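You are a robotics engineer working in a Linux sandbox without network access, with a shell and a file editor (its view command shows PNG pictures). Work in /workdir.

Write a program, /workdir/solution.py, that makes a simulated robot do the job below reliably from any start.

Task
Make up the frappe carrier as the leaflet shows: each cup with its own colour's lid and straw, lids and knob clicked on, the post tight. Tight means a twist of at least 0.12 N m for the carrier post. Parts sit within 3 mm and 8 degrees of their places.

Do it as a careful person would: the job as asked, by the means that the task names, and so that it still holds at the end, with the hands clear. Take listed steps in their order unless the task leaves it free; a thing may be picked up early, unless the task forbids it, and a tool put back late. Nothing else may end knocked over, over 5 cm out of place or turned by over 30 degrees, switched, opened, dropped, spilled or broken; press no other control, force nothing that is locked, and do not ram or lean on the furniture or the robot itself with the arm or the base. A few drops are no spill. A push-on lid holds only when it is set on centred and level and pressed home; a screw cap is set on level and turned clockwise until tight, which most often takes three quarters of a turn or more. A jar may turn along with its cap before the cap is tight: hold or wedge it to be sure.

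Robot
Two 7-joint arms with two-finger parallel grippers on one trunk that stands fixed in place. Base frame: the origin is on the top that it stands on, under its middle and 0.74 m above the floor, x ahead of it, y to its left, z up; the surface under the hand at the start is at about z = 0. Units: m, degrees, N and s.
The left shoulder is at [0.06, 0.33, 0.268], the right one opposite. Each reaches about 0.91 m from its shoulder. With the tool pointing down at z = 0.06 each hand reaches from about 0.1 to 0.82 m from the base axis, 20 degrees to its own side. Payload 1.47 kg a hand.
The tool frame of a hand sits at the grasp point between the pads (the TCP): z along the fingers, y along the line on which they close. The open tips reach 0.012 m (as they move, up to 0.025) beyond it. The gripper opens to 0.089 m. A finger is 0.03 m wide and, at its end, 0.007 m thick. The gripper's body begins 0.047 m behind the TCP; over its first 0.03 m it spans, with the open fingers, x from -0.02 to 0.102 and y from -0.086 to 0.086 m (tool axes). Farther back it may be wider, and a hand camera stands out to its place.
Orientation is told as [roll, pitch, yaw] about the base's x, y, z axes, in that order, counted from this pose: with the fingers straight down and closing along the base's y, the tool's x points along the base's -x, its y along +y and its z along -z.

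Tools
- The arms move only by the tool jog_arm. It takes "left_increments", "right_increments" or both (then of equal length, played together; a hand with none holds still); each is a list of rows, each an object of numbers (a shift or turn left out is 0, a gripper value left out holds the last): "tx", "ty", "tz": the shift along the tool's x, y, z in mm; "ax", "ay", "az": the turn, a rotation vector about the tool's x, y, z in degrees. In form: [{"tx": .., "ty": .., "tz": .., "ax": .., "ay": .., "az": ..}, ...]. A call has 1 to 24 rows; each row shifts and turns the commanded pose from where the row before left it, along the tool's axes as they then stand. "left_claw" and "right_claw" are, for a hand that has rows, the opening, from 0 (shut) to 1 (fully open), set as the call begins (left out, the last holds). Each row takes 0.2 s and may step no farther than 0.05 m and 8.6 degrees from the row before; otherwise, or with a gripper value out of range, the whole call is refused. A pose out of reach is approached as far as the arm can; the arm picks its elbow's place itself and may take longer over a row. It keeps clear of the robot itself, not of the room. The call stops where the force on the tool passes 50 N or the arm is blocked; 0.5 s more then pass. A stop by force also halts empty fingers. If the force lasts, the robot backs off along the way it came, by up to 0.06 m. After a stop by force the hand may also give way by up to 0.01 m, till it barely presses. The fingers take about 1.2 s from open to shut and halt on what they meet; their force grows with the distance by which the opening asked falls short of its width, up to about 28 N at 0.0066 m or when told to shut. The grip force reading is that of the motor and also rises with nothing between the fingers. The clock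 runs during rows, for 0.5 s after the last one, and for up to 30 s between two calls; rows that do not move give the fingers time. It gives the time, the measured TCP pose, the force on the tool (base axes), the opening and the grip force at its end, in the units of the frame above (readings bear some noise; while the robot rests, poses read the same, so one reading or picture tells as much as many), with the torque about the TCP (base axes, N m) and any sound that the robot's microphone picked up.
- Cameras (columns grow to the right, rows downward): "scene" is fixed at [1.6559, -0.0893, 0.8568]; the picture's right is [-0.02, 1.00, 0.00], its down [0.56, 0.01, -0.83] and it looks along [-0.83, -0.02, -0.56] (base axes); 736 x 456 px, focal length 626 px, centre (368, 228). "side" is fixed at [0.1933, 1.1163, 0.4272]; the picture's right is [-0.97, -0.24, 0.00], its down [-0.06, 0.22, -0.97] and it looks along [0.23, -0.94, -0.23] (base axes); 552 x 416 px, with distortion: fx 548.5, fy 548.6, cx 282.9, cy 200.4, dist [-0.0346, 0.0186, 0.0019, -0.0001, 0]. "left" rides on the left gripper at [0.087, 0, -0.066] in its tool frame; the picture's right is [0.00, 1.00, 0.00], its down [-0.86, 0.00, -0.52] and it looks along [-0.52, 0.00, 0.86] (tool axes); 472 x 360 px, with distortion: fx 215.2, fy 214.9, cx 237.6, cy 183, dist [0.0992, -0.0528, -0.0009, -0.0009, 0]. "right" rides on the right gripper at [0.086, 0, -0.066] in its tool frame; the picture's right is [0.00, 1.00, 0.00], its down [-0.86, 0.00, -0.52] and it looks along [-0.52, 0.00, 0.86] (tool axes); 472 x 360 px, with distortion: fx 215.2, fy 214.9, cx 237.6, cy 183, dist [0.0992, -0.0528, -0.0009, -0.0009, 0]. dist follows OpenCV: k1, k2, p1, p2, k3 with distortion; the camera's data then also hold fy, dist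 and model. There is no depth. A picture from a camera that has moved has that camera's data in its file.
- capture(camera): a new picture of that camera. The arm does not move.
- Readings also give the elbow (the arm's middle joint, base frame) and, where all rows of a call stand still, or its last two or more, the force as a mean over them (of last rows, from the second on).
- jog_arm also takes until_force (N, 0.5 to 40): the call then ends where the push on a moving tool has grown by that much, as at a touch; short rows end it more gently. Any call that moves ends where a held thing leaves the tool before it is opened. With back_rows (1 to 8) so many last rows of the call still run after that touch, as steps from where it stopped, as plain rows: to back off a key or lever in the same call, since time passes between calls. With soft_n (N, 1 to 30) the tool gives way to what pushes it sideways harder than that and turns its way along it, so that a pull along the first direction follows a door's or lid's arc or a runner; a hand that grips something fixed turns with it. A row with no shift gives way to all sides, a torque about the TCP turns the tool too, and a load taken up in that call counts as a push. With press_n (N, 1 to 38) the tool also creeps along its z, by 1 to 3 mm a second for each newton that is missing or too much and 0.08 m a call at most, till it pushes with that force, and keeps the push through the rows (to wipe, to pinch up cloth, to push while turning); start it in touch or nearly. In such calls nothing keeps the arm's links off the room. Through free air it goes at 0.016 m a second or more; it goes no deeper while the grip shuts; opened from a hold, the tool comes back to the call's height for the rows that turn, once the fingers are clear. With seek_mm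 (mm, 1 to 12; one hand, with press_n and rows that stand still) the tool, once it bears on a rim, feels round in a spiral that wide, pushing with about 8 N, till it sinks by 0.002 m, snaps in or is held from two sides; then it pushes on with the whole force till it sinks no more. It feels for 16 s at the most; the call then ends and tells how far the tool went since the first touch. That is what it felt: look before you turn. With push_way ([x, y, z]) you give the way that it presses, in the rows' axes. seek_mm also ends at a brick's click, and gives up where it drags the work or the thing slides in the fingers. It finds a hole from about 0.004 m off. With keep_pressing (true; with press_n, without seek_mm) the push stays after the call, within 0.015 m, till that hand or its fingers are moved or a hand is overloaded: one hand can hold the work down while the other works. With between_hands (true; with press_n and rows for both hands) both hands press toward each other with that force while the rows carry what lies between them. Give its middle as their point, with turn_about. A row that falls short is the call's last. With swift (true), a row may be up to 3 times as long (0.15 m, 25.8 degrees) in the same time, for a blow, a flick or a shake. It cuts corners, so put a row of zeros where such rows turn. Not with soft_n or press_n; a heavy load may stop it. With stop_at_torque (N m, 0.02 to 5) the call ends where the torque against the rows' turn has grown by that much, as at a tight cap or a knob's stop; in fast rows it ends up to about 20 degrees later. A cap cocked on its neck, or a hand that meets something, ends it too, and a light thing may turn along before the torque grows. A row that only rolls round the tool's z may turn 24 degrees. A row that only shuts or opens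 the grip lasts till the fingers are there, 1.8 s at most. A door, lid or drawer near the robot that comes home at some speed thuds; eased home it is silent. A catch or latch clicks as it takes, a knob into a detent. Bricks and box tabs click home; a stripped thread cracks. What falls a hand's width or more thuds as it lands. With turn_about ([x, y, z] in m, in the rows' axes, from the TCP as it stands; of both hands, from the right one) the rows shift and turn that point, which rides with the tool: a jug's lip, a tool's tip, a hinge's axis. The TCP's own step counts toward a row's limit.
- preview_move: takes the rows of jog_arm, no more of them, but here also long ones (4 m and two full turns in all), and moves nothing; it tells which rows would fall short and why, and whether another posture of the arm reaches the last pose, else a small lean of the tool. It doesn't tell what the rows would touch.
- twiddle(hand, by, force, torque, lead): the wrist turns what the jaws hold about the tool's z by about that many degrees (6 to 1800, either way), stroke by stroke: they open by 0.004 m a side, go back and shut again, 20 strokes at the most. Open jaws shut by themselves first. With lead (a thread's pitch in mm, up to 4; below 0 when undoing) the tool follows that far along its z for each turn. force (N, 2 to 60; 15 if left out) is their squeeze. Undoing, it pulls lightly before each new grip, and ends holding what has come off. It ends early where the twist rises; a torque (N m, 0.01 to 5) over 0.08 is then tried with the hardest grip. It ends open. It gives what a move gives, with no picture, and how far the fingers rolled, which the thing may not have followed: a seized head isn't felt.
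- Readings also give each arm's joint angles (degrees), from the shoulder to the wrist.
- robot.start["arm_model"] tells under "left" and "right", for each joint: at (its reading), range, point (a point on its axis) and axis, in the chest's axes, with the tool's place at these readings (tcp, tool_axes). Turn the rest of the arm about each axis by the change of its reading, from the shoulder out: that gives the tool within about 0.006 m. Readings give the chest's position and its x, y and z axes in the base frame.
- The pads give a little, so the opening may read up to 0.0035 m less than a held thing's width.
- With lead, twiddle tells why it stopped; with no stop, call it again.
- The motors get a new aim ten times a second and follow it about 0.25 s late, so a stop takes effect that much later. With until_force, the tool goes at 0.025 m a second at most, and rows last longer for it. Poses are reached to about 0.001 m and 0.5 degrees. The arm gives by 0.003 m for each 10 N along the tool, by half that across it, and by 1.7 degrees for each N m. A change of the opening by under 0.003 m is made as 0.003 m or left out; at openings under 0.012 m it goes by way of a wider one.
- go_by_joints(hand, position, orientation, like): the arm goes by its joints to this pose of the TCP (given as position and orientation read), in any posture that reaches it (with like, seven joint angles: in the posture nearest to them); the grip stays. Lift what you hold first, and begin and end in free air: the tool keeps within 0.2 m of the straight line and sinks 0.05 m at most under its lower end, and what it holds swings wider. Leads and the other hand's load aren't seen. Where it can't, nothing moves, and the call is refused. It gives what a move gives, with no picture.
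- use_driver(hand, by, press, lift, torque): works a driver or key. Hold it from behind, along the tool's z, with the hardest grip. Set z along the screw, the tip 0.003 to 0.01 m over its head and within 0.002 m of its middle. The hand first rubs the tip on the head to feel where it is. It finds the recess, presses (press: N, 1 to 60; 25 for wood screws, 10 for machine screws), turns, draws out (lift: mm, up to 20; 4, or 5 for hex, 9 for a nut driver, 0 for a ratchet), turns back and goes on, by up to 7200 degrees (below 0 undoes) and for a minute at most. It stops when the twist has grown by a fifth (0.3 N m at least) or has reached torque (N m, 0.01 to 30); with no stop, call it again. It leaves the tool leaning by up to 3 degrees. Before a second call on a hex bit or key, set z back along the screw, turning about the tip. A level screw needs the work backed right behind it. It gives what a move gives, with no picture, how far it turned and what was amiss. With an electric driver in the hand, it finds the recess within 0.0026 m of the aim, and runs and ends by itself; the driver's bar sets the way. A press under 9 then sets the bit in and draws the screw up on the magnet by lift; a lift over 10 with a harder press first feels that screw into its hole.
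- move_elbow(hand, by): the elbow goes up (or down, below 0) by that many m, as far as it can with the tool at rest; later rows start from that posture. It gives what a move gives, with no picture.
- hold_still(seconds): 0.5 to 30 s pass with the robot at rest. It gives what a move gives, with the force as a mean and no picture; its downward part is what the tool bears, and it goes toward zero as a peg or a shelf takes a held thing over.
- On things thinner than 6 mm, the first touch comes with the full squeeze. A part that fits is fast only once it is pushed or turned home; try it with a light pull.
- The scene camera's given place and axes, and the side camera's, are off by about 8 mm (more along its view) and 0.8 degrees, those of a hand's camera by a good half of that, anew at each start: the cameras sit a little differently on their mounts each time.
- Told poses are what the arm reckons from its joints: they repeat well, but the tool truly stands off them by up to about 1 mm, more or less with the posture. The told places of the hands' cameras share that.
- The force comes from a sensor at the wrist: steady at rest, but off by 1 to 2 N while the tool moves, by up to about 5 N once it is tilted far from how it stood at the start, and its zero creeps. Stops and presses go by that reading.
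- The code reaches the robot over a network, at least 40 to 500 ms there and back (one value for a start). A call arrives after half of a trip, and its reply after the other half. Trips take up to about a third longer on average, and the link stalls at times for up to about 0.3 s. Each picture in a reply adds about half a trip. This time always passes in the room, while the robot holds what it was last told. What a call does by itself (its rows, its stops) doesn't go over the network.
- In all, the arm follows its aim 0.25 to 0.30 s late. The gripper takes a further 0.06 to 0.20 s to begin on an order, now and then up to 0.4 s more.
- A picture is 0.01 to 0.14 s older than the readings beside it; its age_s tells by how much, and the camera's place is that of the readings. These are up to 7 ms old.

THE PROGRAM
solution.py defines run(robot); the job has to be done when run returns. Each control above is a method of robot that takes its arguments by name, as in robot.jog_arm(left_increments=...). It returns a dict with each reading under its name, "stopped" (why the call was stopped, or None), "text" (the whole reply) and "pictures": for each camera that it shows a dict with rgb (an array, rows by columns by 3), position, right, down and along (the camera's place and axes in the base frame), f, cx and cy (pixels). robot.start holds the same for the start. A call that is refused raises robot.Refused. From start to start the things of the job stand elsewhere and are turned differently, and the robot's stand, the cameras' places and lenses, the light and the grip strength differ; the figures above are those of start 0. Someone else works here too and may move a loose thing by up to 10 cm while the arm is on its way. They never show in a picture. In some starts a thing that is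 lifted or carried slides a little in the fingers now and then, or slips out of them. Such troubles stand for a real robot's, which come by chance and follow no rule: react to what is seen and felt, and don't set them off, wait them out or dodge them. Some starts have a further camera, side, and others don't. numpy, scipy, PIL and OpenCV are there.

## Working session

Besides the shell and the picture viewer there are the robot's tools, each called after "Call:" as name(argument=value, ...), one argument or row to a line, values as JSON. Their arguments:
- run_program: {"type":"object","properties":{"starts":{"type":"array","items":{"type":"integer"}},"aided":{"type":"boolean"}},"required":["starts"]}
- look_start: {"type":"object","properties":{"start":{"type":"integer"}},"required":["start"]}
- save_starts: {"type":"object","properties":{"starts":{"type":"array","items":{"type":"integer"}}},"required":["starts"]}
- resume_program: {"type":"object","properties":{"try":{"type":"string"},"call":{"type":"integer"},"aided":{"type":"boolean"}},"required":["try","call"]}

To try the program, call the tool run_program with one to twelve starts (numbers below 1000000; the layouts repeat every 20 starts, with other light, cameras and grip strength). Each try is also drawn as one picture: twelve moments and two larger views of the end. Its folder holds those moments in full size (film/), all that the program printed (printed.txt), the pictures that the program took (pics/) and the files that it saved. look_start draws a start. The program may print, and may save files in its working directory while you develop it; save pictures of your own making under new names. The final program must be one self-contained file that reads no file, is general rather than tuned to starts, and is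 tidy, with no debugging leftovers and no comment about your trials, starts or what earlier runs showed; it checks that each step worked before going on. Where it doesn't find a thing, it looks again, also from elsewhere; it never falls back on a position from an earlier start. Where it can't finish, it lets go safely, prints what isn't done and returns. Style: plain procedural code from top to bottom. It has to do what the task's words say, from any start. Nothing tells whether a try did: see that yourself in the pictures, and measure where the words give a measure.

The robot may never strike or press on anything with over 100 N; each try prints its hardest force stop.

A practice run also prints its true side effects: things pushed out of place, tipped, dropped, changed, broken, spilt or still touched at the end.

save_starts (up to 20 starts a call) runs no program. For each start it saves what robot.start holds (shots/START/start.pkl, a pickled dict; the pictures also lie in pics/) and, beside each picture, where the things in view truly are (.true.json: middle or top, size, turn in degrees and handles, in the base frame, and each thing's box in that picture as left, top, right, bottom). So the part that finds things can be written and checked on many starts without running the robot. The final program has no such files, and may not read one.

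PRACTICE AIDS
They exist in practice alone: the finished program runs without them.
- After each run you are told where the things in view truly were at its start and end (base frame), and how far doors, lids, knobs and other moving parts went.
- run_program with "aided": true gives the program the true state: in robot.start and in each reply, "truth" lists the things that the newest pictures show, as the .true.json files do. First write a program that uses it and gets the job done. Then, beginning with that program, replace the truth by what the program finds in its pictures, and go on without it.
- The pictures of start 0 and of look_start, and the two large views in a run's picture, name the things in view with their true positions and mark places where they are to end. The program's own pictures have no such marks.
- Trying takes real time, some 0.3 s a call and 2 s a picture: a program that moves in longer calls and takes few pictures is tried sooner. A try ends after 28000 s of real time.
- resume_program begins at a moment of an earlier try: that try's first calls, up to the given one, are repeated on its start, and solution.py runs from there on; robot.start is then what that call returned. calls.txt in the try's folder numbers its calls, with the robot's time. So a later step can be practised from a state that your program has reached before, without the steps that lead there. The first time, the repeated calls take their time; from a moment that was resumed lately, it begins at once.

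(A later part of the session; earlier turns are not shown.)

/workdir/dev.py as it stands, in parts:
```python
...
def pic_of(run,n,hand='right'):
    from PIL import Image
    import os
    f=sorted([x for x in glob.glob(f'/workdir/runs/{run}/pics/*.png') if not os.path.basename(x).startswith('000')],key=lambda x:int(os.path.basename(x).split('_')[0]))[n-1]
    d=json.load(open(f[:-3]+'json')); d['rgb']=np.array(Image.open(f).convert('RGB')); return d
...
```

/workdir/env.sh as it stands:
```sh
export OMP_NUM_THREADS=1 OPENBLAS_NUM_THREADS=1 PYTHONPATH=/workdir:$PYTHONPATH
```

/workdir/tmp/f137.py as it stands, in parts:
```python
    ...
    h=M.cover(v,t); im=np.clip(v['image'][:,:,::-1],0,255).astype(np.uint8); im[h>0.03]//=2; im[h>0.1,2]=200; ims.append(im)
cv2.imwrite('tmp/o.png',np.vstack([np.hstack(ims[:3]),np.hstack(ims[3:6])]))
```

Call:
run_program(
  starts=[152,153,154,155,156,157,158,159,160,161,162,163],
)

```text
start 152: the program ran to its end; ended at 1255 s after 565 calls; force stops 0; side effects: none; picture: runs/024_start152/film.png
truly, at the start (base frame, m): red frappe cup middle [0.668, -0.08, 0.058], turned 64.0 degrees; red drinking straw middle [0.271, 0.09, 0.085], turned 135.0 degrees; blue frappe cup middle [0.617, -0.268, 0.058], turned -52.0 degrees; blue drinking straw middle [0.22, 0.141, 0.085], turned 135.0 degrees; yellow frappe cup middle [0.692, -0.183, 0.058], turned 62.0 degrees; yellow drinking straw middle [0.296, 0.064, 0.085], turned 135.0 degrees; green frappe cup middle [0.554, -0.458, 0.026], turned -38.0 degrees; green drinking straw middle [0.245, 0.115, 0.085], turned 135.0 degrees; milk portion pot middle [0.531, 0.086, 0.022], turned -26.0 degrees; milk portion pot middle [0.441, 0.187, 0.022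], turned 88.0 degrees; milk portion pot middle [0.176, 0.091, 0.022], turned -55.0 degrees; milk portion pot middle [0.339, 0.188, 0.022], turned 43.0 degrees; coffee tin middle [0.349, 0.115, 0.042], turned 172.0 degrees; sugar tin middle [0.271, 0.029, 0.042], turned -66.0 degrees; carrier post middle [0.301, -0.039, 0.089], turned 135.0 degrees; carrying knob middle [0.343, -0.015, 0.025], turned -144.0 degrees
truly, at the end (base frame, m): red frappe cup middle [0.506, -0.164, 0.066], turned 41.0 degrees; red drinking straw middle [0.506, -0.164, 0.095], turned 109.0 degrees; blue frappe cup middle [0.444, -0.098, 0.066], turned 105.0 degrees; blue drinking straw middle [0.444, -0.098, 0.095], turned 73.0 degrees; yellow frappe cup middle [0.569, -0.103, 0.066], turned -15.0 degrees; yellow drinking straw middle [0.569, -0.103, 0.095], turned 95.0 degrees; green frappe cup middle [0.507, -0.036, 0.066], turned 5.0 degrees; green drinking straw middle [0.508, -0.036, 0.095], turned 119.0 degrees; milk portion pot middle [0.625, -0.142, 0.03], turned -82.0 degrees; milk portion pot middle [0.47, 0.02, 0.03], turned 83.0 degrees; milk portion pot middle [0.389, -0.058, 0.03], turned -119.0 degrees; milk portion pot middle [0.544, -0.219, 0.03], turned -131.0 degrees; coffee tin middle [0.584, -0.181, 0.05], turned 86.0 degrees; sugar tin middle [0.429, -0.02, 0.05], turned 76.0 degrees; carrier post middle [0.506, -0.1, 0.109], turned 136.0 degrees; carrying knob middle [0.506, -0.1, 0.195], turned -127.0 degrees
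All parts are in place.

start 153: the program ran to its end; ended at 1570 s after 646 calls; force stops 0; side effects: none; picture: runs/024_start153/film.png
truly, at the start (base frame, m): red frappe cup middle [0.645, -0.246, 0.058], turned 135.0 degrees; red drinking straw middle [0.271, 0.09, 0.085], turned 135.0 degrees; blue frappe cup middle [0.474, -0.348, 0.047], turned -68.0 degrees; blue drinking straw middle [0.22, 0.141, 0.085], turned 135.0 degrees; yellow frappe cup middle [0.71, -0.311, 0.058], turned 135.0 degrees; yellow drinking straw middle [0.296, 0.064, 0.085], turned 135.0 degrees; green frappe cup middle [0.566, -0.436, 0.05], turned 126.0 degrees; green drinking straw middle [0.245, 0.115, 0.085], turned 135.0 degrees; milk portion pot middle [0.529, 0.092, 0.022], turned -179.0 degrees; milk portion pot middle [0.296, 0.134, 0.022], turned -116.0 degrees; milk portion pot middle [0.35, 0.321, 0.018], turned -63.0 degrees; milk portion pot middle [0.246, 0.168, 0.022], turned 125.0 degrees; coffee tin middle [0.246, 0.0, 0.042], turned 4.0 degrees; sugar tin middle [0.437, 0.093, 0.042], turned -114.0 degrees; carrier post middle [0.301, -0.039, 0.089], turned 135.0 degrees; carrying knob middle [0.343, 0.018, 0.025], turned -129.0 degrees
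truly, at the end (base frame, m): red frappe cup middle [0.507, -0.167, 0.066], turned 54.0 degrees; red drinking straw middle [0.507, -0.167, 0.095], turned 113.0 degrees; blue frappe cup middle [0.443, -0.1, 0.066], turned -63.0 degrees; blue drinking straw middle [0.443, -0.1, 0.095], turned 76.0 degrees; yellow frappe cup middle [0.569, -0.105, 0.066], turned 69.0 degrees; yellow drinking straw middle [0.568, -0.105, 0.095], turned 97.0 degrees; green frappe cup middle [0.504, -0.04, 0.066], turned -152.0 degrees; green drinking straw middle [0.505, -0.039, 0.095], turned 119.0 degrees; milk portion pot middle [0.625, -0.143, 0.03], turned -158.0 degrees; milk portion pot middle [0.546, -0.221, 0.03], turned -127.0 degrees; milk portion pot middle [0.468, 0.015, 0.03], turned -169.0 degrees; milk portion pot middle [0.388, -0.062, 0.03], turned 123.0 degrees; coffee tin middle [0.585, -0.182, 0.05], turned -3.0 degrees; sugar tin middle [0.428, -0.023, 0.05], turned 2.0 degrees; carrier post middle [0.506, -0.103, 0.109], turned 140.0 degrees; carrying knob middle [0.506, -0.103, 0.195], turned -104.0 degrees
green cup: the arm was stopped: it fell short
All parts are in place.

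start 154: the program ran to its end; ended at 1249 s after 526 calls; force stops 0; side effects: none; picture: runs/024_start154/film.png
truly, at the start (base frame, m): red frappe cup middle [0.622, -0.356, 0.058], turned -37.0 degrees; red drinking straw middle [0.271, 0.09, 0.085], turned 135.0 degrees; blue frappe cup middle [0.54, -0.328, 0.058], turned 35.0 degrees; blue drinking straw middle [0.22, 0.141, 0.085], turned 135.0 degrees; yellow frappe cup middle [0.668, -0.281, 0.058], turned -64.0 degrees; yellow drinking straw middle [0.296, 0.064, 0.085], turned 135.0 degrees; green frappe cup middle [0.461, -0.262, 0.058], turned -113.0 degrees; green drinking straw middle [0.245, 0.115, 0.085], turned 135.0 degrees; milk portion pot middle [0.328, 0.226, 0.022], turned -144.0 degrees; milk portion pot middle [0.318, -0.107, 0.022], turned 70.0 degrees; milk portion pot middle [0.498, 0.146, 0.022], turned -50.0 degrees; milk portion pot middle [0.18, 0.11, 0.022], turned -151.0 degrees; coffee tin middle [0.343, 0.039, 0.042], turned 133.0 degrees; sugar tin middle [0.396, 0.064, 0.042], turned 135.0 degrees; carrier post middle [0.301, -0.039, 0.089], turned 135.0 degrees; carrying knob middle [0.257, -0.011, 0.025], turned -141.0 degrees
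truly, at the end (base frame, m): red frappe cup middle [0.505, -0.167, 0.066], turned -135.0 degrees; red drinking straw middle [0.505, -0.168, 0.095], turned 111.0 degrees; blue frappe cup middle [0.442, -0.1, 0.066], turned -180.0 degrees; blue drinking straw middle [0.442, -0.1, 0.095], turned 82.0 degrees; yellow frappe cup middle [0.569, -0.105, 0.066], turned -83.0 degrees; yellow drinking straw middle [0.568, -0.104, 0.095], turned 109.0 degrees; green frappe cup middle [0.505, -0.039, 0.066], turned -55.0 degrees; green drinking straw middle [0.505, -0.039, 0.095], turned 116.0 degrees; milk portion pot middle [0.467, 0.016, 0.03], turned 173.0 degrees; milk portion pot middle [0.543, -0.222, 0.03], turned 72.0 degrees; milk portion pot middle [0.623, -0.144, 0.03], turned -58.0 degrees; milk portion pot middle [0.387, -0.061, 0.03], turned 61.0 degrees; coffee tin middle [0.583, -0.183, 0.05], turned 139.0 degrees; sugar tin middle [0.427, -0.023, 0.05], turned 139.0 degrees; carrier post middle [0.505, -0.103, 0.109], turned 139.0 degrees; carrying knob middle [0.505, -0.103, 0.195], turned -145.0 degrees
All parts are in place.

start 155: the program ran to its end; ended at 1684 s after 609 calls; force stops 0; side effects: none; picture: runs/024_start155/film.png
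truly, at the start (base frame, m): red frappe cup middle [0.701, -0.173, 0.058], turned 155.0 degrees; red drinking straw middle [0.271, 0.09, 0.085], turned 135.0 degrees; blue frappe cup middle [0.471, -0.344, 0.025], turned 137.0 degrees; blue drinking straw middle [0.22, 0.141, 0.085], turned 135.0 degrees; yellow frappe cup middle [0.697, -0.294, 0.058], turned 133.0 degrees; yellow drinking straw middle [0.296, 0.064, 0.085], turned 135.0 degrees; green frappe cup middle [0.605, -0.378, 0.058], turned -94.0 degrees; green drinking straw middle [0.245, 0.115, 0.085], turned 135.0 degrees; milk portion pot middle [0.508, 0.16, 0.018], turned 61.0 degrees; milk portion pot middle [0.453, 0.125, 0.022], turned 105.0 degrees; milk portion pot middle [0.209, 0.086, 0.022], turned -168.0 degrees; milk portion pot middle [0.359, 0.31, 0.018], turned 14.0 degrees; coffee tin middle [0.343, 0.124, 0.042], turned 135.0 degrees; sugar tin middle [0.323, 0.029, 0.042], turned -35.0 degrees; carrier post middle [0.301, -0.039, 0.089], turned 135.0 degrees; carrying knob middle [0.394, 0.09, 0.025], turned 58.0 degrees
truly, at the end (base frame, m): red frappe cup middle [0.509, -0.163, 0.066], turned -7.0 degrees; red drinking straw middle [0.509, -0.164, 0.095], turned 106.0 degrees; blue frappe cup middle [0.445, -0.096, 0.066], turned 176.0 degrees; blue drinking straw middle [0.445, -0.097, 0.095], turned 82.0 degrees; yellow frappe cup middle [0.572, -0.104, 0.066], turned 118.0 degrees; yellow drinking straw middle [0.571, -0.105, 0.095], turned 97.0 degrees; green frappe cup middle [0.51, -0.036, 0.066], turned 9.0 degrees; green drinking straw middle [0.509, -0.037, 0.095], turned 155.0 degrees; milk portion pot middle [0.627, -0.144, 0.03], turned -57.0 degrees; milk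 portion pot middle [0.546, -0.219, 0.03], turned 98.0 degrees; milk portion pot middle [0.392, -0.056, 0.03], turned 89.0 degrees; milk portion pot middle [0.474, 0.02, 0.03], turned -59.0 degrees; coffee tin middle [0.586, -0.181, 0.05], turned 125.0 degrees; sugar tin middle [0.432, -0.018, 0.05], turned 16.0 degrees; carrier post middle [0.509, -0.1, 0.109], turned 139.0 degrees; carrying knob middle [0.509, -0.1, 0.195], turned 69.0 degrees
green straw: the green straw slipped out of the fingers
All parts are in place.

start 156: the program ran to its end; ended at 1254 s after 524 calls; force stops 0; side effects: none; picture: runs/024_start156/film.png
truly, at the start (base frame, m): red frappe cup middle [0.72, -0.158, 0.058], turned -117.0 degrees; red drinking straw middle [0.271, 0.09, 0.085], turned 135.0 degrees; blue frappe cup middle [0.549, -0.349, 0.058], turned -24.0 degrees; blue drinking straw middle [0.22, 0.141, 0.085], turned 135.0 degrees; yellow frappe cup middle [0.486, -0.274, 0.058], turned -180.0 degrees; yellow drinking straw middle [0.296, 0.064, 0.085], turned 135.0 degrees; green frappe cup middle [0.724, -0.311, 0.058], turned 44.0 degrees; green drinking straw middle [0.245, 0.115, 0.085], turned 135.0 degrees; milk portion pot middle [0.315, 0.235, 0.022], turned 20.0 degrees; milk portion pot middle [0.235, 0.068, 0.022], turned -80.0 degrees; milk portion pot middle [0.287, 0.161, 0.022], turned -142.0 degrees; milk portion pot middle [0.165, 0.136, 0.022], turned -45.0 degrees; coffee tin middle [0.343, 0.124, 0.042], turned 135.0 degrees; sugar tin middle [0.396, 0.064, 0.042], turned 135.0 degrees; carrier post middle [0.301, -0.039, 0.089], turned 135.0 degrees; carrying knob middle [0.33, 0.018, 0.025], turned 165.0 degrees
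truly, at the end (base frame, m): red frappe cup middle [0.508, -0.167, 0.066], turned -133.0 degrees; red drinking straw middle [0.508, -0.167, 0.095], turned 111.0 degrees; blue frappe cup middle [0.444, -0.101, 0.066], turned 134.0 degrees; blue drinking straw middle [0.445, -0.101, 0.095], turned 77.0 degrees; yellow frappe cup middle [0.571, -0.104, 0.066], turned -171.0 degrees; yellow drinking straw middle [0.57, -0.103, 0.095], turned 108.0 degrees; green frappe cup middle [0.506, -0.039, 0.066], turned -154.0 degrees; green drinking straw middle [0.507, -0.04, 0.095], turned 109.0 degrees; milk portion pot middle [0.626, -0.143, 0.03], turned -43.0 degrees; milk portion pot middle [0.547, -0.221, 0.03], turned 139.0 degrees; milk portion pot middle [0.467, 0.016, 0.03], turned 168.0 degrees; milk portion pot middle [0.387, -0.062, 0.03], turned -167.0 degrees; coffee tin middle [0.585, -0.181, 0.05], turned 125.0 degrees; sugar tin middle [0.427, -0.024, 0.05], turned 135.0 degrees; carrier post middle [0.506, -0.102, 0.109], turned 141.0 degrees; carrying knob middle [0.506, -0.102, 0.195], turned 152.0 degrees
All parts are in place.

start 157: the program ran to its end; ended at 1214 s after 486 calls; force stops 0; side effects: none; picture: runs/024_start157/film.png
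truly, at the start (base frame, m): red frappe cup middle [0.659, -0.335, 0.058], turned 62.0 degrees; red drinking straw middle [0.235, 0.054, 0.085], turned 135.0 degrees; blue frappe cup middle [0.492, -0.363, 0.058], turned 32.0 degrees; blue drinking straw middle [0.185, 0.105, 0.085], turned 135.0 degrees; yellow frappe cup middle [0.636, -0.109, 0.058], turned -117.0 degrees; yellow drinking straw middle [0.261, 0.029, 0.085], turned 135.0 degrees; green frappe cup middle [0.598, -0.386, 0.058], turned 55.0 degrees; green drinking straw middle [0.21, 0.08, 0.085], turned 135.0 degrees; milk portion pot middle [0.383, -0.239, 0.022], turned 171.0 degrees; milk portion pot middle [0.433, 0.165, 0.018], turned 12.0 degrees; milk portion pot middle [0.27, 0.15, 0.022], turned -173.0 degrees; milk portion pot middle [0.511, 0.02, 0.022], turned -100.0 degrees; coffee tin middle [0.308, 0.088, 0.042], turned 135.0 degrees; sugar tin middle [0.324, -0.011, 0.042], turned 124.0 degrees; carrier post middle [0.265, -0.074, 0.089], turned 135.0 degrees; carrying knob middle [0.219, -0.028, 0.025], turned 135.0 degrees
truly, at the end (base frame, m): red frappe cup middle [0.47, -0.202, 0.066], turned -13.0 degrees; red drinking straw middle [0.47, -0.202, 0.095], turned 105.0 degrees; blue frappe cup middle [0.405, -0.137, 0.066], turned -168.0 degrees; blue drinking straw middle [0.406, -0.137, 0.095], turned 90.0 degrees; yellow frappe cup middle [0.534, -0.14, 0.066], turned -95.0 degrees; yellow drinking straw middle [0.534, -0.14, 0.095], turned 100.0 degrees; green frappe cup middle [0.468, -0.075, 0.066], turned 152.0 degrees; green drinking straw middle [0.468, -0.075, 0.095], turned 117.0 degrees; milk portion pot middle [0.509, -0.257, 0.03], turned -174.0 degrees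; milk portion pot middle [0.43, -0.02, 0.03], turned 75.0 degrees; milk portion pot middle [0.351, -0.097, 0.03], turned 166.0 degrees; milk portion pot middle [0.589, -0.179, 0.03], turned -100.0 degrees; coffee tin middle [0.55, -0.218, 0.05], turned 122.0 degrees; sugar tin middle [0.391, -0.059, 0.05], turned 146.0 degrees; carrier post middle [0.47, -0.138, 0.109], turned 129.0 degrees; carrying knob middle [0.47, -0.138, 0.195], turned 136.0 degrees
All parts are in place.

start 158: the program ran to its end; ended at 1464 s after 593 calls; force stops 0; side effects: none; picture: runs/024_start158/film.png
truly, at the start (base frame, m): red frappe cup middle [0.595, -0.206, 0.058], turned -50.0 degrees; red drinking straw middle [0.2, 0.09, 0.085], turned 135.0 degrees; blue frappe cup middle [0.438, -0.374, 0.038], turned 150.0 degrees; blue drinking straw middle [0.149, 0.141, 0.085], turned 135.0 degrees; yellow frappe cup middle [0.595, -0.329, 0.058], turned 136.0 degrees; yellow drinking straw middle [0.226, 0.064, 0.085], turned 135.0 degrees; green frappe cup middle [0.531, -0.39, 0.058], turned -11.0 degrees; green drinking straw middle [0.175, 0.115, 0.085], turned 135.0 degrees; milk portion pot middle [0.385, 0.147, 0.022], turned -51.0 degrees; milk portion pot middle [0.22, -0.087, 0.022], turned 48.0 degrees; milk portion pot middle [0.32, 0.25, 0.022], turned -176.0 degrees; milk portion pot middle [0.199, 0.175, 0.022], turned -126.0 degrees; coffee tin middle [0.31, 0.125, 0.042], turned -176.0 degrees; sugar tin middle [0.173, 0.028, 0.042], turned 88.0 degrees; carrier post middle [0.23, -0.039, 0.089], turned 135.0 degrees; carrying knob middle [0.268, 0.045, 0.025], turned -124.0 degrees
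truly, at the end (base frame, m): red frappe cup middle [0.436, -0.166, 0.066], turned 147.0 degrees; red drinking straw middle [0.436, -0.167, 0.095], turned 105.0 degrees; blue frappe cup middle [0.371, -0.101, 0.066], turned -6.0 degrees; blue drinking straw middle [0.371, -0.101, 0.095], turned 97.0 degrees; yellow frappe cup middle [0.5, -0.103, 0.066], turned 151.0 degrees; yellow drinking straw middle [0.5, -0.103, 0.095], turned 102.0 degrees; green frappe cup middle [0.434, -0.038, 0.066], turned 80.0 degrees; green drinking straw middle [0.435, -0.037, 0.095], turned 118.0 degrees; milk portion pot middle [0.554, -0.141, 0.03], turned 1.0 degrees; milk portion pot middle [0.476, -0.221, 0.03], turned 43.0 degrees; milk portion pot middle [0.396, 0.017, 0.03], turned -177.0 degrees; milk portion pot middle [0.317, -0.062, 0.03], turned -128.0 degrees; coffee tin middle [0.515, -0.181, 0.05], turned 137.0 degrees; sugar tin middle [0.355, -0.024, 0.05], turned -4.0 degrees; carrier post middle [0.435, -0.102, 0.109], turned 134.0 degrees; carrying knob middle [0.435, -0.102, 0.195], turned -105.0 degrees
coffee tin: the coffee tin slipped out of the fingers
All parts are in place.

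start 159: the program ran to its end; ended at 1180 s after 503 calls; force stops 0; side effects: none; picture: runs/024_start159/film.png
truly, at the start (base frame, m): red frappe cup middle [0.57, -0.269, 0.058], turned -141.0 degrees; red drinking straw middle [0.2, 0.09, 0.085], turned 135.0 degrees; blue frappe cup middle [0.446, -0.39, 0.052], turned 84.0 degrees; blue drinking straw middle [0.149, 0.141, 0.085], turned 135.0 degrees; yellow frappe cup middle [0.665, -0.3, 0.058], turned 119.0 degrees; yellow drinking straw middle [0.226, 0.064, 0.085], turned 135.0 degrees; green frappe cup middle [0.574, -0.376, 0.058], turned 135.0 degrees; green drinking straw middle [0.175, 0.115, 0.085], turned 135.0 degrees; milk portion pot middle [0.37, 0.187, 0.022], turned -152.0 degrees; milk portion pot middle [0.276, 0.166, 0.022], turned 137.0 degrees; milk portion pot middle [0.157, 0.066, 0.022], turned -99.0 degrees; milk portion pot middle [0.195, 0.192, 0.022], turned 84.0 degrees; coffee tin middle [0.309, 0.06, 0.042], turned 111.0 degrees; sugar tin middle [0.267, -0.001, 0.042], turned -90.0 degrees; carrier post middle [0.23, -0.039, 0.089], turned 135.0 degrees; carrying knob middle [0.184, 0.007, 0.025], turned 135.0 degrees
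truly, at the end (base frame, m): red frappe cup middle [0.437, -0.165, 0.066], turned 145.0 degrees; red drinking straw middle [0.436, -0.165, 0.095], turned 98.0 degrees; blue frappe cup middle [0.37, -0.102, 0.066], turned -176.0 degrees; blue drinking straw middle [0.371, -0.102, 0.095], turned 76.0 degrees; yellow frappe cup middle [0.499, -0.104, 0.066], turned 123.0 degrees; yellow drinking straw middle [0.499, -0.104, 0.095], turned 94.0 degrees; green frappe cup middle [0.433, -0.04, 0.066], turned -126.0 degrees; green drinking straw middle [0.434, -0.041, 0.095], turned 115.0 degrees; milk portion pot middle [0.555, -0.142, 0.03], turned -152.0 degrees; milk portion pot middle [0.395, 0.017, 0.03], turned 170.0 degrees; milk portion pot middle [0.316, -0.062, 0.03], turned 26.0 degrees; milk portion pot middle [0.475, -0.221, 0.03], turned -177.0 degrees; coffee tin middle [0.514, -0.183, 0.05], turned 98.0 degrees; sugar tin middle [0.355, -0.024, 0.05], turned -19.0 degrees; carrier post middle [0.435, -0.102, 0.109], turned 127.0 degrees; carrying knob middle [0.435, -0.102, 0.195], turned 104.0 degrees
milk pot 4: the arm was stopped: it fell short
All parts are in place.

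start 160: the program ran to its end; ended at 1467 s after 568 calls; force stops 0; side effects: none; picture: runs/024_start160/film.png
truly, at the start (base frame, m): red frappe cup middle [0.616, -0.285, 0.058], turned -110.0 degrees; red drinking straw middle [0.271, 0.09, 0.085], turned 135.0 degrees; blue frappe cup middle [0.52, -0.3, 0.058], turned 133.0 degrees; blue drinking straw middle [0.22, 0.141, 0.085], turned 135.0 degrees; yellow frappe cup middle [0.454, -0.252, 0.058], turned -169.0 degrees; yellow drinking straw middle [0.296, 0.064, 0.085], turned 135.0 degrees; green frappe cup middle [0.628, -0.404, 0.058], turned -20.0 degrees; green drinking straw middle [0.245, 0.115, 0.085], turned 135.0 degrees; milk portion pot middle [0.357, -0.148, 0.022], turned -130.0 degrees; milk portion pot middle [0.536, 0.037, 0.022], turned 30.0 degrees; milk portion pot middle [0.284, 0.192, 0.022], turned 168.0 degrees; milk portion pot middle [0.214, 0.067, 0.022], turned 115.0 degrees; coffee tin middle [0.392, 0.143, 0.042], turned -57.0 degrees; sugar tin middle [0.368, 0.032, 0.042], turned -162.0 degrees; carrier post middle [0.301, -0.039, 0.089], turned 135.0 degrees; carrying knob middle [0.267, 0.012, 0.025], turned -108.0 degrees
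truly, at the end (base frame, m): red frappe cup middle [0.509, -0.169, 0.066], turned 157.0 degrees; red drinking straw middle [0.51, -0.169, 0.095], turned -67.0 degrees; blue frappe cup middle [0.443, -0.103, 0.066], turned -79.0 degrees; blue drinking straw middle [0.442, -0.103, 0.095], turned 80.0 degrees; yellow frappe cup middle [0.571, -0.107, 0.066], turned 125.0 degrees; yellow drinking straw middle [0.571, -0.108, 0.095], turned 48.0 degrees; green frappe cup middle [0.508, -0.041, 0.066], turned 62.0 degrees; green drinking straw middle [0.508, -0.041, 0.095], turned 125.0 degrees; milk portion pot middle [0.546, -0.223, 0.03], turned -99.0 degrees; milk portion pot middle [0.627, -0.146, 0.03], turned 25.0 degrees; milk portion pot middle [0.47, 0.015, 0.03], turned 167.0 degrees; milk portion pot middle [0.39, -0.063, 0.03], turned -17.0 degrees; coffee tin middle [0.587, -0.185, 0.05], turned -62.0 degrees; sugar tin middle [0.429, -0.025, 0.05], turned -153.0 degrees; carrier post middle [0.508, -0.104, 0.109], turned 138.0 degrees; carrying knob middle [0.508, -0.104, 0.195], turned -111.0 degrees
yellow cup: the arm was stopped: it fell short
red straw: the red straw slipped out of the fingers
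All parts are in place.

start 161: the program ran to its end; ended at 1806 s after 734 calls; force stops 0; side effects: none; picture: runs/024_start161/film.png
truly, at the start (base frame, m): red frappe cup middle [0.535, -0.272, 0.058], turned 3.0 degrees; red drinking straw middle [0.2, 0.09, 0.085], turned 135.0 degrees; blue frappe cup middle [0.479, -0.344, 0.058], turned -30.0 degrees; blue drinking straw middle [0.149, 0.141, 0.085], turned 135.0 degrees; yellow frappe cup middle [0.315, -0.288, 0.026], turned 130.0 degrees; yellow drinking straw middle [0.226, 0.064, 0.085], turned 135.0 degrees; green frappe cup middle [0.574, -0.376, 0.058], turned 135.0 degrees; green drinking straw middle [0.175, 0.115, 0.085], turned 135.0 degrees; milk portion pot middle [0.276, -0.127, 0.022], turned 59.0 degrees; milk portion pot middle [0.379, 0.144, 0.022], turned -10.0 degrees; milk portion pot middle [0.194, -0.063, 0.022], turned -138.0 degrees; milk portion pot middle [0.457, 0.073, 0.022], turned 113.0 degrees; coffee tin middle [0.272, 0.124, 0.042], turned 135.0 degrees; sugar tin middle [0.325, 0.064, 0.042], turned 135.0 degrees; carrier post middle [0.23, -0.039, 0.089], turned 135.0 degrees; carrying knob middle [0.26, 0.021, 0.025], turned 57.0 degrees
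truly, at the end (base frame, m): red frappe cup middle [0.438, -0.164, 0.066], turned -76.0 degrees; red drinking straw middle [0.439, -0.164, 0.095], turned 101.0 degrees; blue frappe cup middle [0.374, -0.099, 0.066], turned 138.0 degrees; blue drinking straw middle [0.375, -0.099, 0.095], turned 87.0 degrees; yellow frappe cup middle [0.501, -0.104, 0.066], turned -3.0 degrees; yellow drinking straw middle [0.501, -0.104, 0.095], turned 84.0 degrees; green frappe cup middle [0.437, -0.037, 0.066], turned -158.0 degrees; green drinking straw middle [0.438, -0.037, 0.095], turned 125.0 degrees; milk portion pot middle [0.474, -0.221, 0.03], turned -3.0 degrees; milk portion pot middle [0.399, 0.017, 0.03], turned -44.0 degrees; milk portion pot middle [0.318, -0.06, 0.03], turned -145.0 degrees; milk portion pot middle [0.555, -0.143, 0.03], turned 111.0 degrees; coffee tin middle [0.516, -0.182, 0.05], turned 135.0 degrees; sugar tin middle [0.359, -0.021, 0.05], turned 173.0 degrees; carrier post middle [0.437, -0.101, 0.109], turned 133.0 degrees; carrying knob middle [0.437, -0.101, 0.195], turned 95.0 degrees
sugar tin: the sugar tin slipped out of the fingers
sugar tin: the sugar tin slipped out of the fingers
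blue lid: the blue lid slipped out of the fingers
All parts are in place.

start 162: the program ran to its end; ended at 1598 s after 646 calls; force stops 0; side effects: none; picture: runs/024_start162/film.png
truly, at the start (base frame, m): red frappe cup middle [0.508, -0.397, 0.025], turned -40.0 degrees; red drinking straw middle [0.271, 0.09, 0.085], turned 135.0 degrees; blue frappe cup middle [0.435, -0.318, 0.025], turned 131.0 degrees; blue drinking straw middle [0.22, 0.141, 0.085], turned 135.0 degrees; yellow frappe cup middle [0.67, -0.035, 0.058], turned -24.0 degrees; yellow drinking straw middle [0.296, 0.064, 0.085], turned 135.0 degrees; green frappe cup middle [0.63, -0.405, 0.058], turned -123.0 degrees; green drinking straw middle [0.245, 0.115, 0.085], turned 135.0 degrees; milk portion pot middle [0.235, -0.008, 0.022], turned -28.0 degrees; milk portion pot middle [0.57, 0.069, 0.022], turned -148.0 degrees; milk portion pot middle [0.269, 0.186, 0.022], turned -67.0 degrees; milk portion pot middle [0.393, 0.238, 0.022], turned 42.0 degrees; coffee tin middle [0.343, 0.124, 0.042], turned 135.0 degrees; sugar tin middle [0.383, 0.05, 0.042], turned 41.0 degrees; carrier post middle [0.301, -0.039, 0.089], turned 135.0 degrees; carrying knob middle [0.322, 0.028, 0.025], turned 126.0 degrees
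truly, at the end (base frame, m): red frappe cup middle [0.507, -0.166, 0.066], turned -173.0 degrees; red drinking straw middle [0.507, -0.166, 0.095], turned 106.0 degrees; blue frappe cup middle [0.444, -0.099, 0.066], turned 164.0 degrees; blue drinking straw middle [0.444, -0.099, 0.095], turned 80.0 degrees; yellow frappe cup middle [0.57, -0.103, 0.066], turned -134.0 degrees; yellow drinking straw middle [0.57, -0.104, 0.095], turned 96.0 degrees; green frappe cup middle [0.507, -0.037, 0.066], turned -52.0 degrees; green drinking straw middle [0.507, -0.036, 0.095], turned 120.0 degrees; milk portion pot middle [0.545, -0.22, 0.03], turned -23.0 degrees; milk portion pot middle [0.624, -0.143, 0.03], turned -156.0 degrees; milk portion pot middle [0.389, -0.059, 0.03], turned -101.0 degrees; milk portion pot middle [0.469, 0.018, 0.03], turned 10.0 degrees; coffee tin middle [0.585, -0.181, 0.05], turned 117.0 degrees; sugar tin middle [0.428, -0.02, 0.05], turned 46.0 degrees; carrier post middle [0.507, -0.101, 0.109], turned 139.0 degrees; carrying knob middle [0.507, -0.101, 0.195], turned 101.0 degrees
All parts are in place.

start 163: the program ran to its end; ended at 1204 s after 507 calls; force stops 0; side effects: none; picture: runs/024_start163/film.png
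truly, at the start (base frame, m): red frappe cup middle [0.61, -0.281, 0.058], turned 135.0 degrees; red drinking straw middle [0.235, 0.054, 0.085], turned 135.0 degrees; blue frappe cup middle [0.496, -0.352, 0.058], turned 136.0 degrees; blue drinking straw middle [0.185, 0.105, 0.085], turned 135.0 degrees; yellow frappe cup middle [0.653, -0.356, 0.058], turned 36.0 degrees; yellow drinking straw middle [0.261, 0.029, 0.085], turned 135.0 degrees; green frappe cup middle [0.59, -0.428, 0.058], turned -140.0 degrees; green drinking straw middle [0.21, 0.08, 0.085], turned 135.0 degrees; milk portion pot middle [0.322, -0.18, 0.022], turned -127.0 degrees; milk portion pot middle [0.45, 0.057, 0.022], turned 8.0 degrees; milk portion pot middle [0.165, 0.038, 0.022], turned -24.0 degrees; milk portion pot middle [0.338, 0.236, 0.022], turned -102.0 degrees; coffee tin middle [0.33, 0.114, 0.042], turned -53.0 degrees; sugar tin middle [0.344, 0.002, 0.042], turned 48.0 degrees; carrier post middle [0.265, -0.074, 0.089], turned 135.0 degrees; carrying knob middle [0.311, -0.047, 0.025], turned -151.0 degrees
truly, at the end (base frame, m): red frappe cup middle [0.472, -0.202, 0.066], turned 52.0 degrees; red drinking straw middle [0.471, -0.203, 0.095], turned 98.0 degrees; blue frappe cup middle [0.407, -0.135, 0.066], turned -69.0 degrees; blue drinking straw middle [0.407, -0.134, 0.095], turned 71.0 degrees; yellow frappe cup middle [0.535, -0.139, 0.066], turned 36.0 degrees; yellow drinking straw middle [0.535, -0.139, 0.095], turned 83.0 degrees; green frappe cup middle [0.468, -0.075, 0.066], turned -52.0 degrees; green drinking straw middle [0.469, -0.074, 0.095], turned 112.0 degrees; milk portion pot middle [0.51, -0.256, 0.03], turned 139.0 degrees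; milk portion pot middle [0.589, -0.177, 0.03], turned 8.0 degrees; milk portion pot middle [0.352, -0.098, 0.03], turned -125.0 degrees; milk portion pot middle [0.431, -0.018, 0.03], turned -131.0 degrees; coffee tin middle [0.549, -0.217, 0.05], turned -27.0 degrees; sugar tin middle [0.391, -0.057, 0.05], turned 59.0 degrees; carrier post middle [0.47, -0.138, 0.109], turned 138.0 degrees; carrying knob middle [0.47, -0.138, 0.195], turned -155.0 degrees
All parts are in place.
```

```bash
cd /workdir; . ./env.sh; ls runs/024_start152 runs/024_start152/film; head -c 1500 runs/024_start152/calls.txt; echo; for s in $(seq 152 163); do echo "$s: $(grep -c twiddle runs/024_start$s/calls.txt) twiddles; clicks $(grep -c -i -E 'click|snap' runs/024_start$s/calls.txt)"; done; grep twiddle runs/024_start152/calls.txt | cut -c1-400; cat runs/024_start152/printed.txt | cut -c1-400
```

```text
runs/024_start152:
calls.txt
film
film.png
pics
printed.txt
solution.py

runs/024_start152/film:
00_0s.png
01_30s.png
02_77s.png
03_134s.png
04_247s.png
05_306s.png
06_425s.png
07_529s.png
08_658s.png
09_812s.png
10_1124s.png
11_1255s.png
1 1.4 s jog_arm
2 2.4 s jog_arm
3 6.7 s go_by_joints
4 10.3 s go_by_joints
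5 10.4 s capture
6 15.2 s jog_arm
7 15.2 s capture
8 21.3 s jog_arm
9 24.7 s jog_arm
10 24.7 s capture
11 29.9 s jog_arm
12 34.5 s jog_arm
13 34.5 s capture
14 38.9 s jog_arm
15 42.8 s jog_arm
16 42.9 s capture
17 46.4 s jog_arm
18 46.4 s capture
19 50.7 s jog_arm
20 54.7 s jog_arm
21 54.8 s capture
22 58.9 s jog_arm
23 59.0 s capture
24 64.7 s jog_arm
25 64.8 s capture
26 68.7 s jog_arm
27 72.2 s jog_arm
28 72.3 s capture
29 77.2 s jog_arm
30 78.4 s move_elbow
31 78.4 s capture
32 111.8 s jog_arm
33 115.2 s jog_arm
34 115.3 s capture
35 116.7 s jog_arm
36 119.3 s jog_arm
37 120.7 s jog_arm
38 122.0 s jog_arm
39 122.1 s capture
40 124.4 s jog_arm
41 126.5 s jog_arm
42 129.7 s jog_arm
43 131.5 s jog_arm
44 131.5 s capture
45 133.1 s jog_arm
46 134.2 s jog_arm
47 136.8 s jog_arm
48 138.1 s jog_arm
49 199.1 s twiddle
50 219.1 s twiddle
51 220.1 s jog_arm
52 221.8 s jog_arm
53 221.9 s capture
54 229.1 s jog_arm
55 229.2 s capture
56 230.6 s jog_arm
57 233.0 s jog_arm
58 234.4 s jog_arm
59 235.8 s jog_arm
60 235.8 s capture
61 238.4 s jog_arm
62 243.2 s jog_arm
63 244.9 s jog_arm
64 245.0 s capture
65 247.3 s jog_arm
66 248.5 s jog_arm
67 250.7 s jog_arm
68 251.9 s jog_arm
69 253.1 s jog_arm
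70 255.2 s jog_arm
71 256.4 s jog_arm
72 257.6 s jog_arm
73 259.6 s jog_arm
74 260.8 s jog_arm
75 261.9 s jog_arm
76 264.5 s jog_arm
77 266.0 s jog_arm
78 267.2 s jog_arm
79 269.0 s jog_arm
80 270.5 s jog_arm
81 271.3 s
152: 2 twiddles; clicks 0
153: 2 twiddles; clicks 0
154: 2 twiddles; clicks 0
155: 2 twiddles; clicks 0
156: 2 twiddles; clicks 0
157: 2 twiddles; clicks 0
158: 2 twiddles; clicks 0
159: 2 twiddles; clicks 0
160: 2 twiddles; clicks 0
161: 2 twiddles; clicks 0
162: 2 twiddles; clicks 0
163: 2 twiddles; clicks 0
49 199.1 s twiddle
50 219.1 s twiddle
All parts are in place.
```

View /workdir/runs/024_start161/film.png

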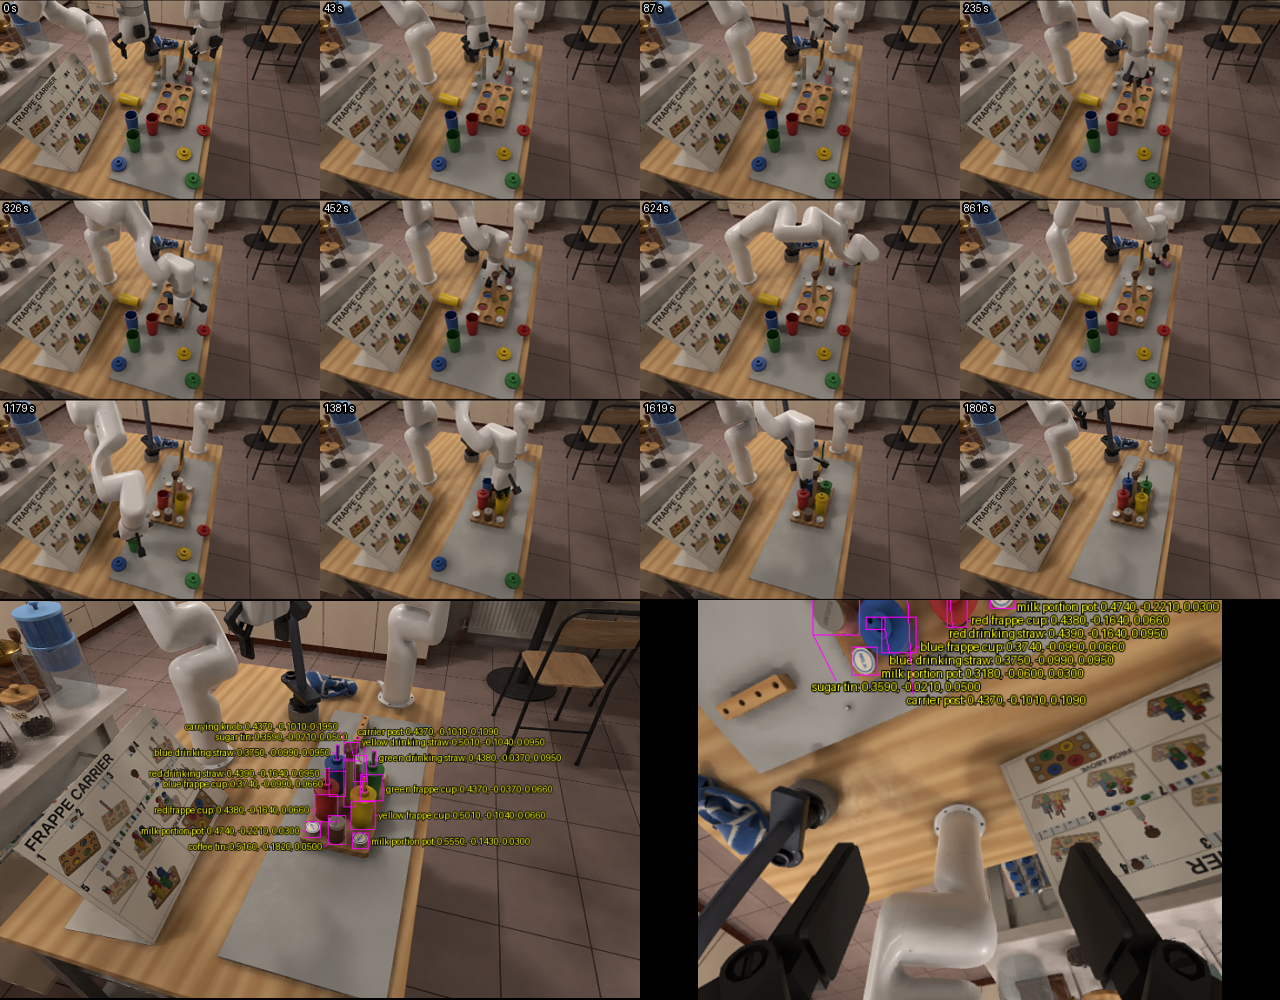

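```bash
cd /workdir; . ./env.sh; cat > tmp/ends.py <<'E'
from dev import *
import os
run=sys.argv[1]; ims=[]
for d in sorted(glob.glob(f'/workdir/runs/{run}_start*')):
    f=sorted(glob.glob(d+'/pics/*.png'),key=lambda x:int(os.path.basename(x).split('_')[0]))[-2]
    im=cv2.imread(f); im=cv2.resize(im[60:300,116:356],None,fx=1.5,fy=1.5,interpolation=cv2.INTER_CUBIC)
    im=np.clip(im*1.25,0,255).astype(np.uint8)
    cv2.putText(im,d[-3:],(5,20),0,0.7,(0,255,255),2); ims.append(im)
while len(ims)%4: ims.append(0*ims[0])
cv2.imwrite('tmp/o.png',np.vstack([np.hstack(ims[i:i+4]) for i in range(0,len(ims),4)]))
E
python3 tmp/ends.py 024
```

```text
(no output)
```

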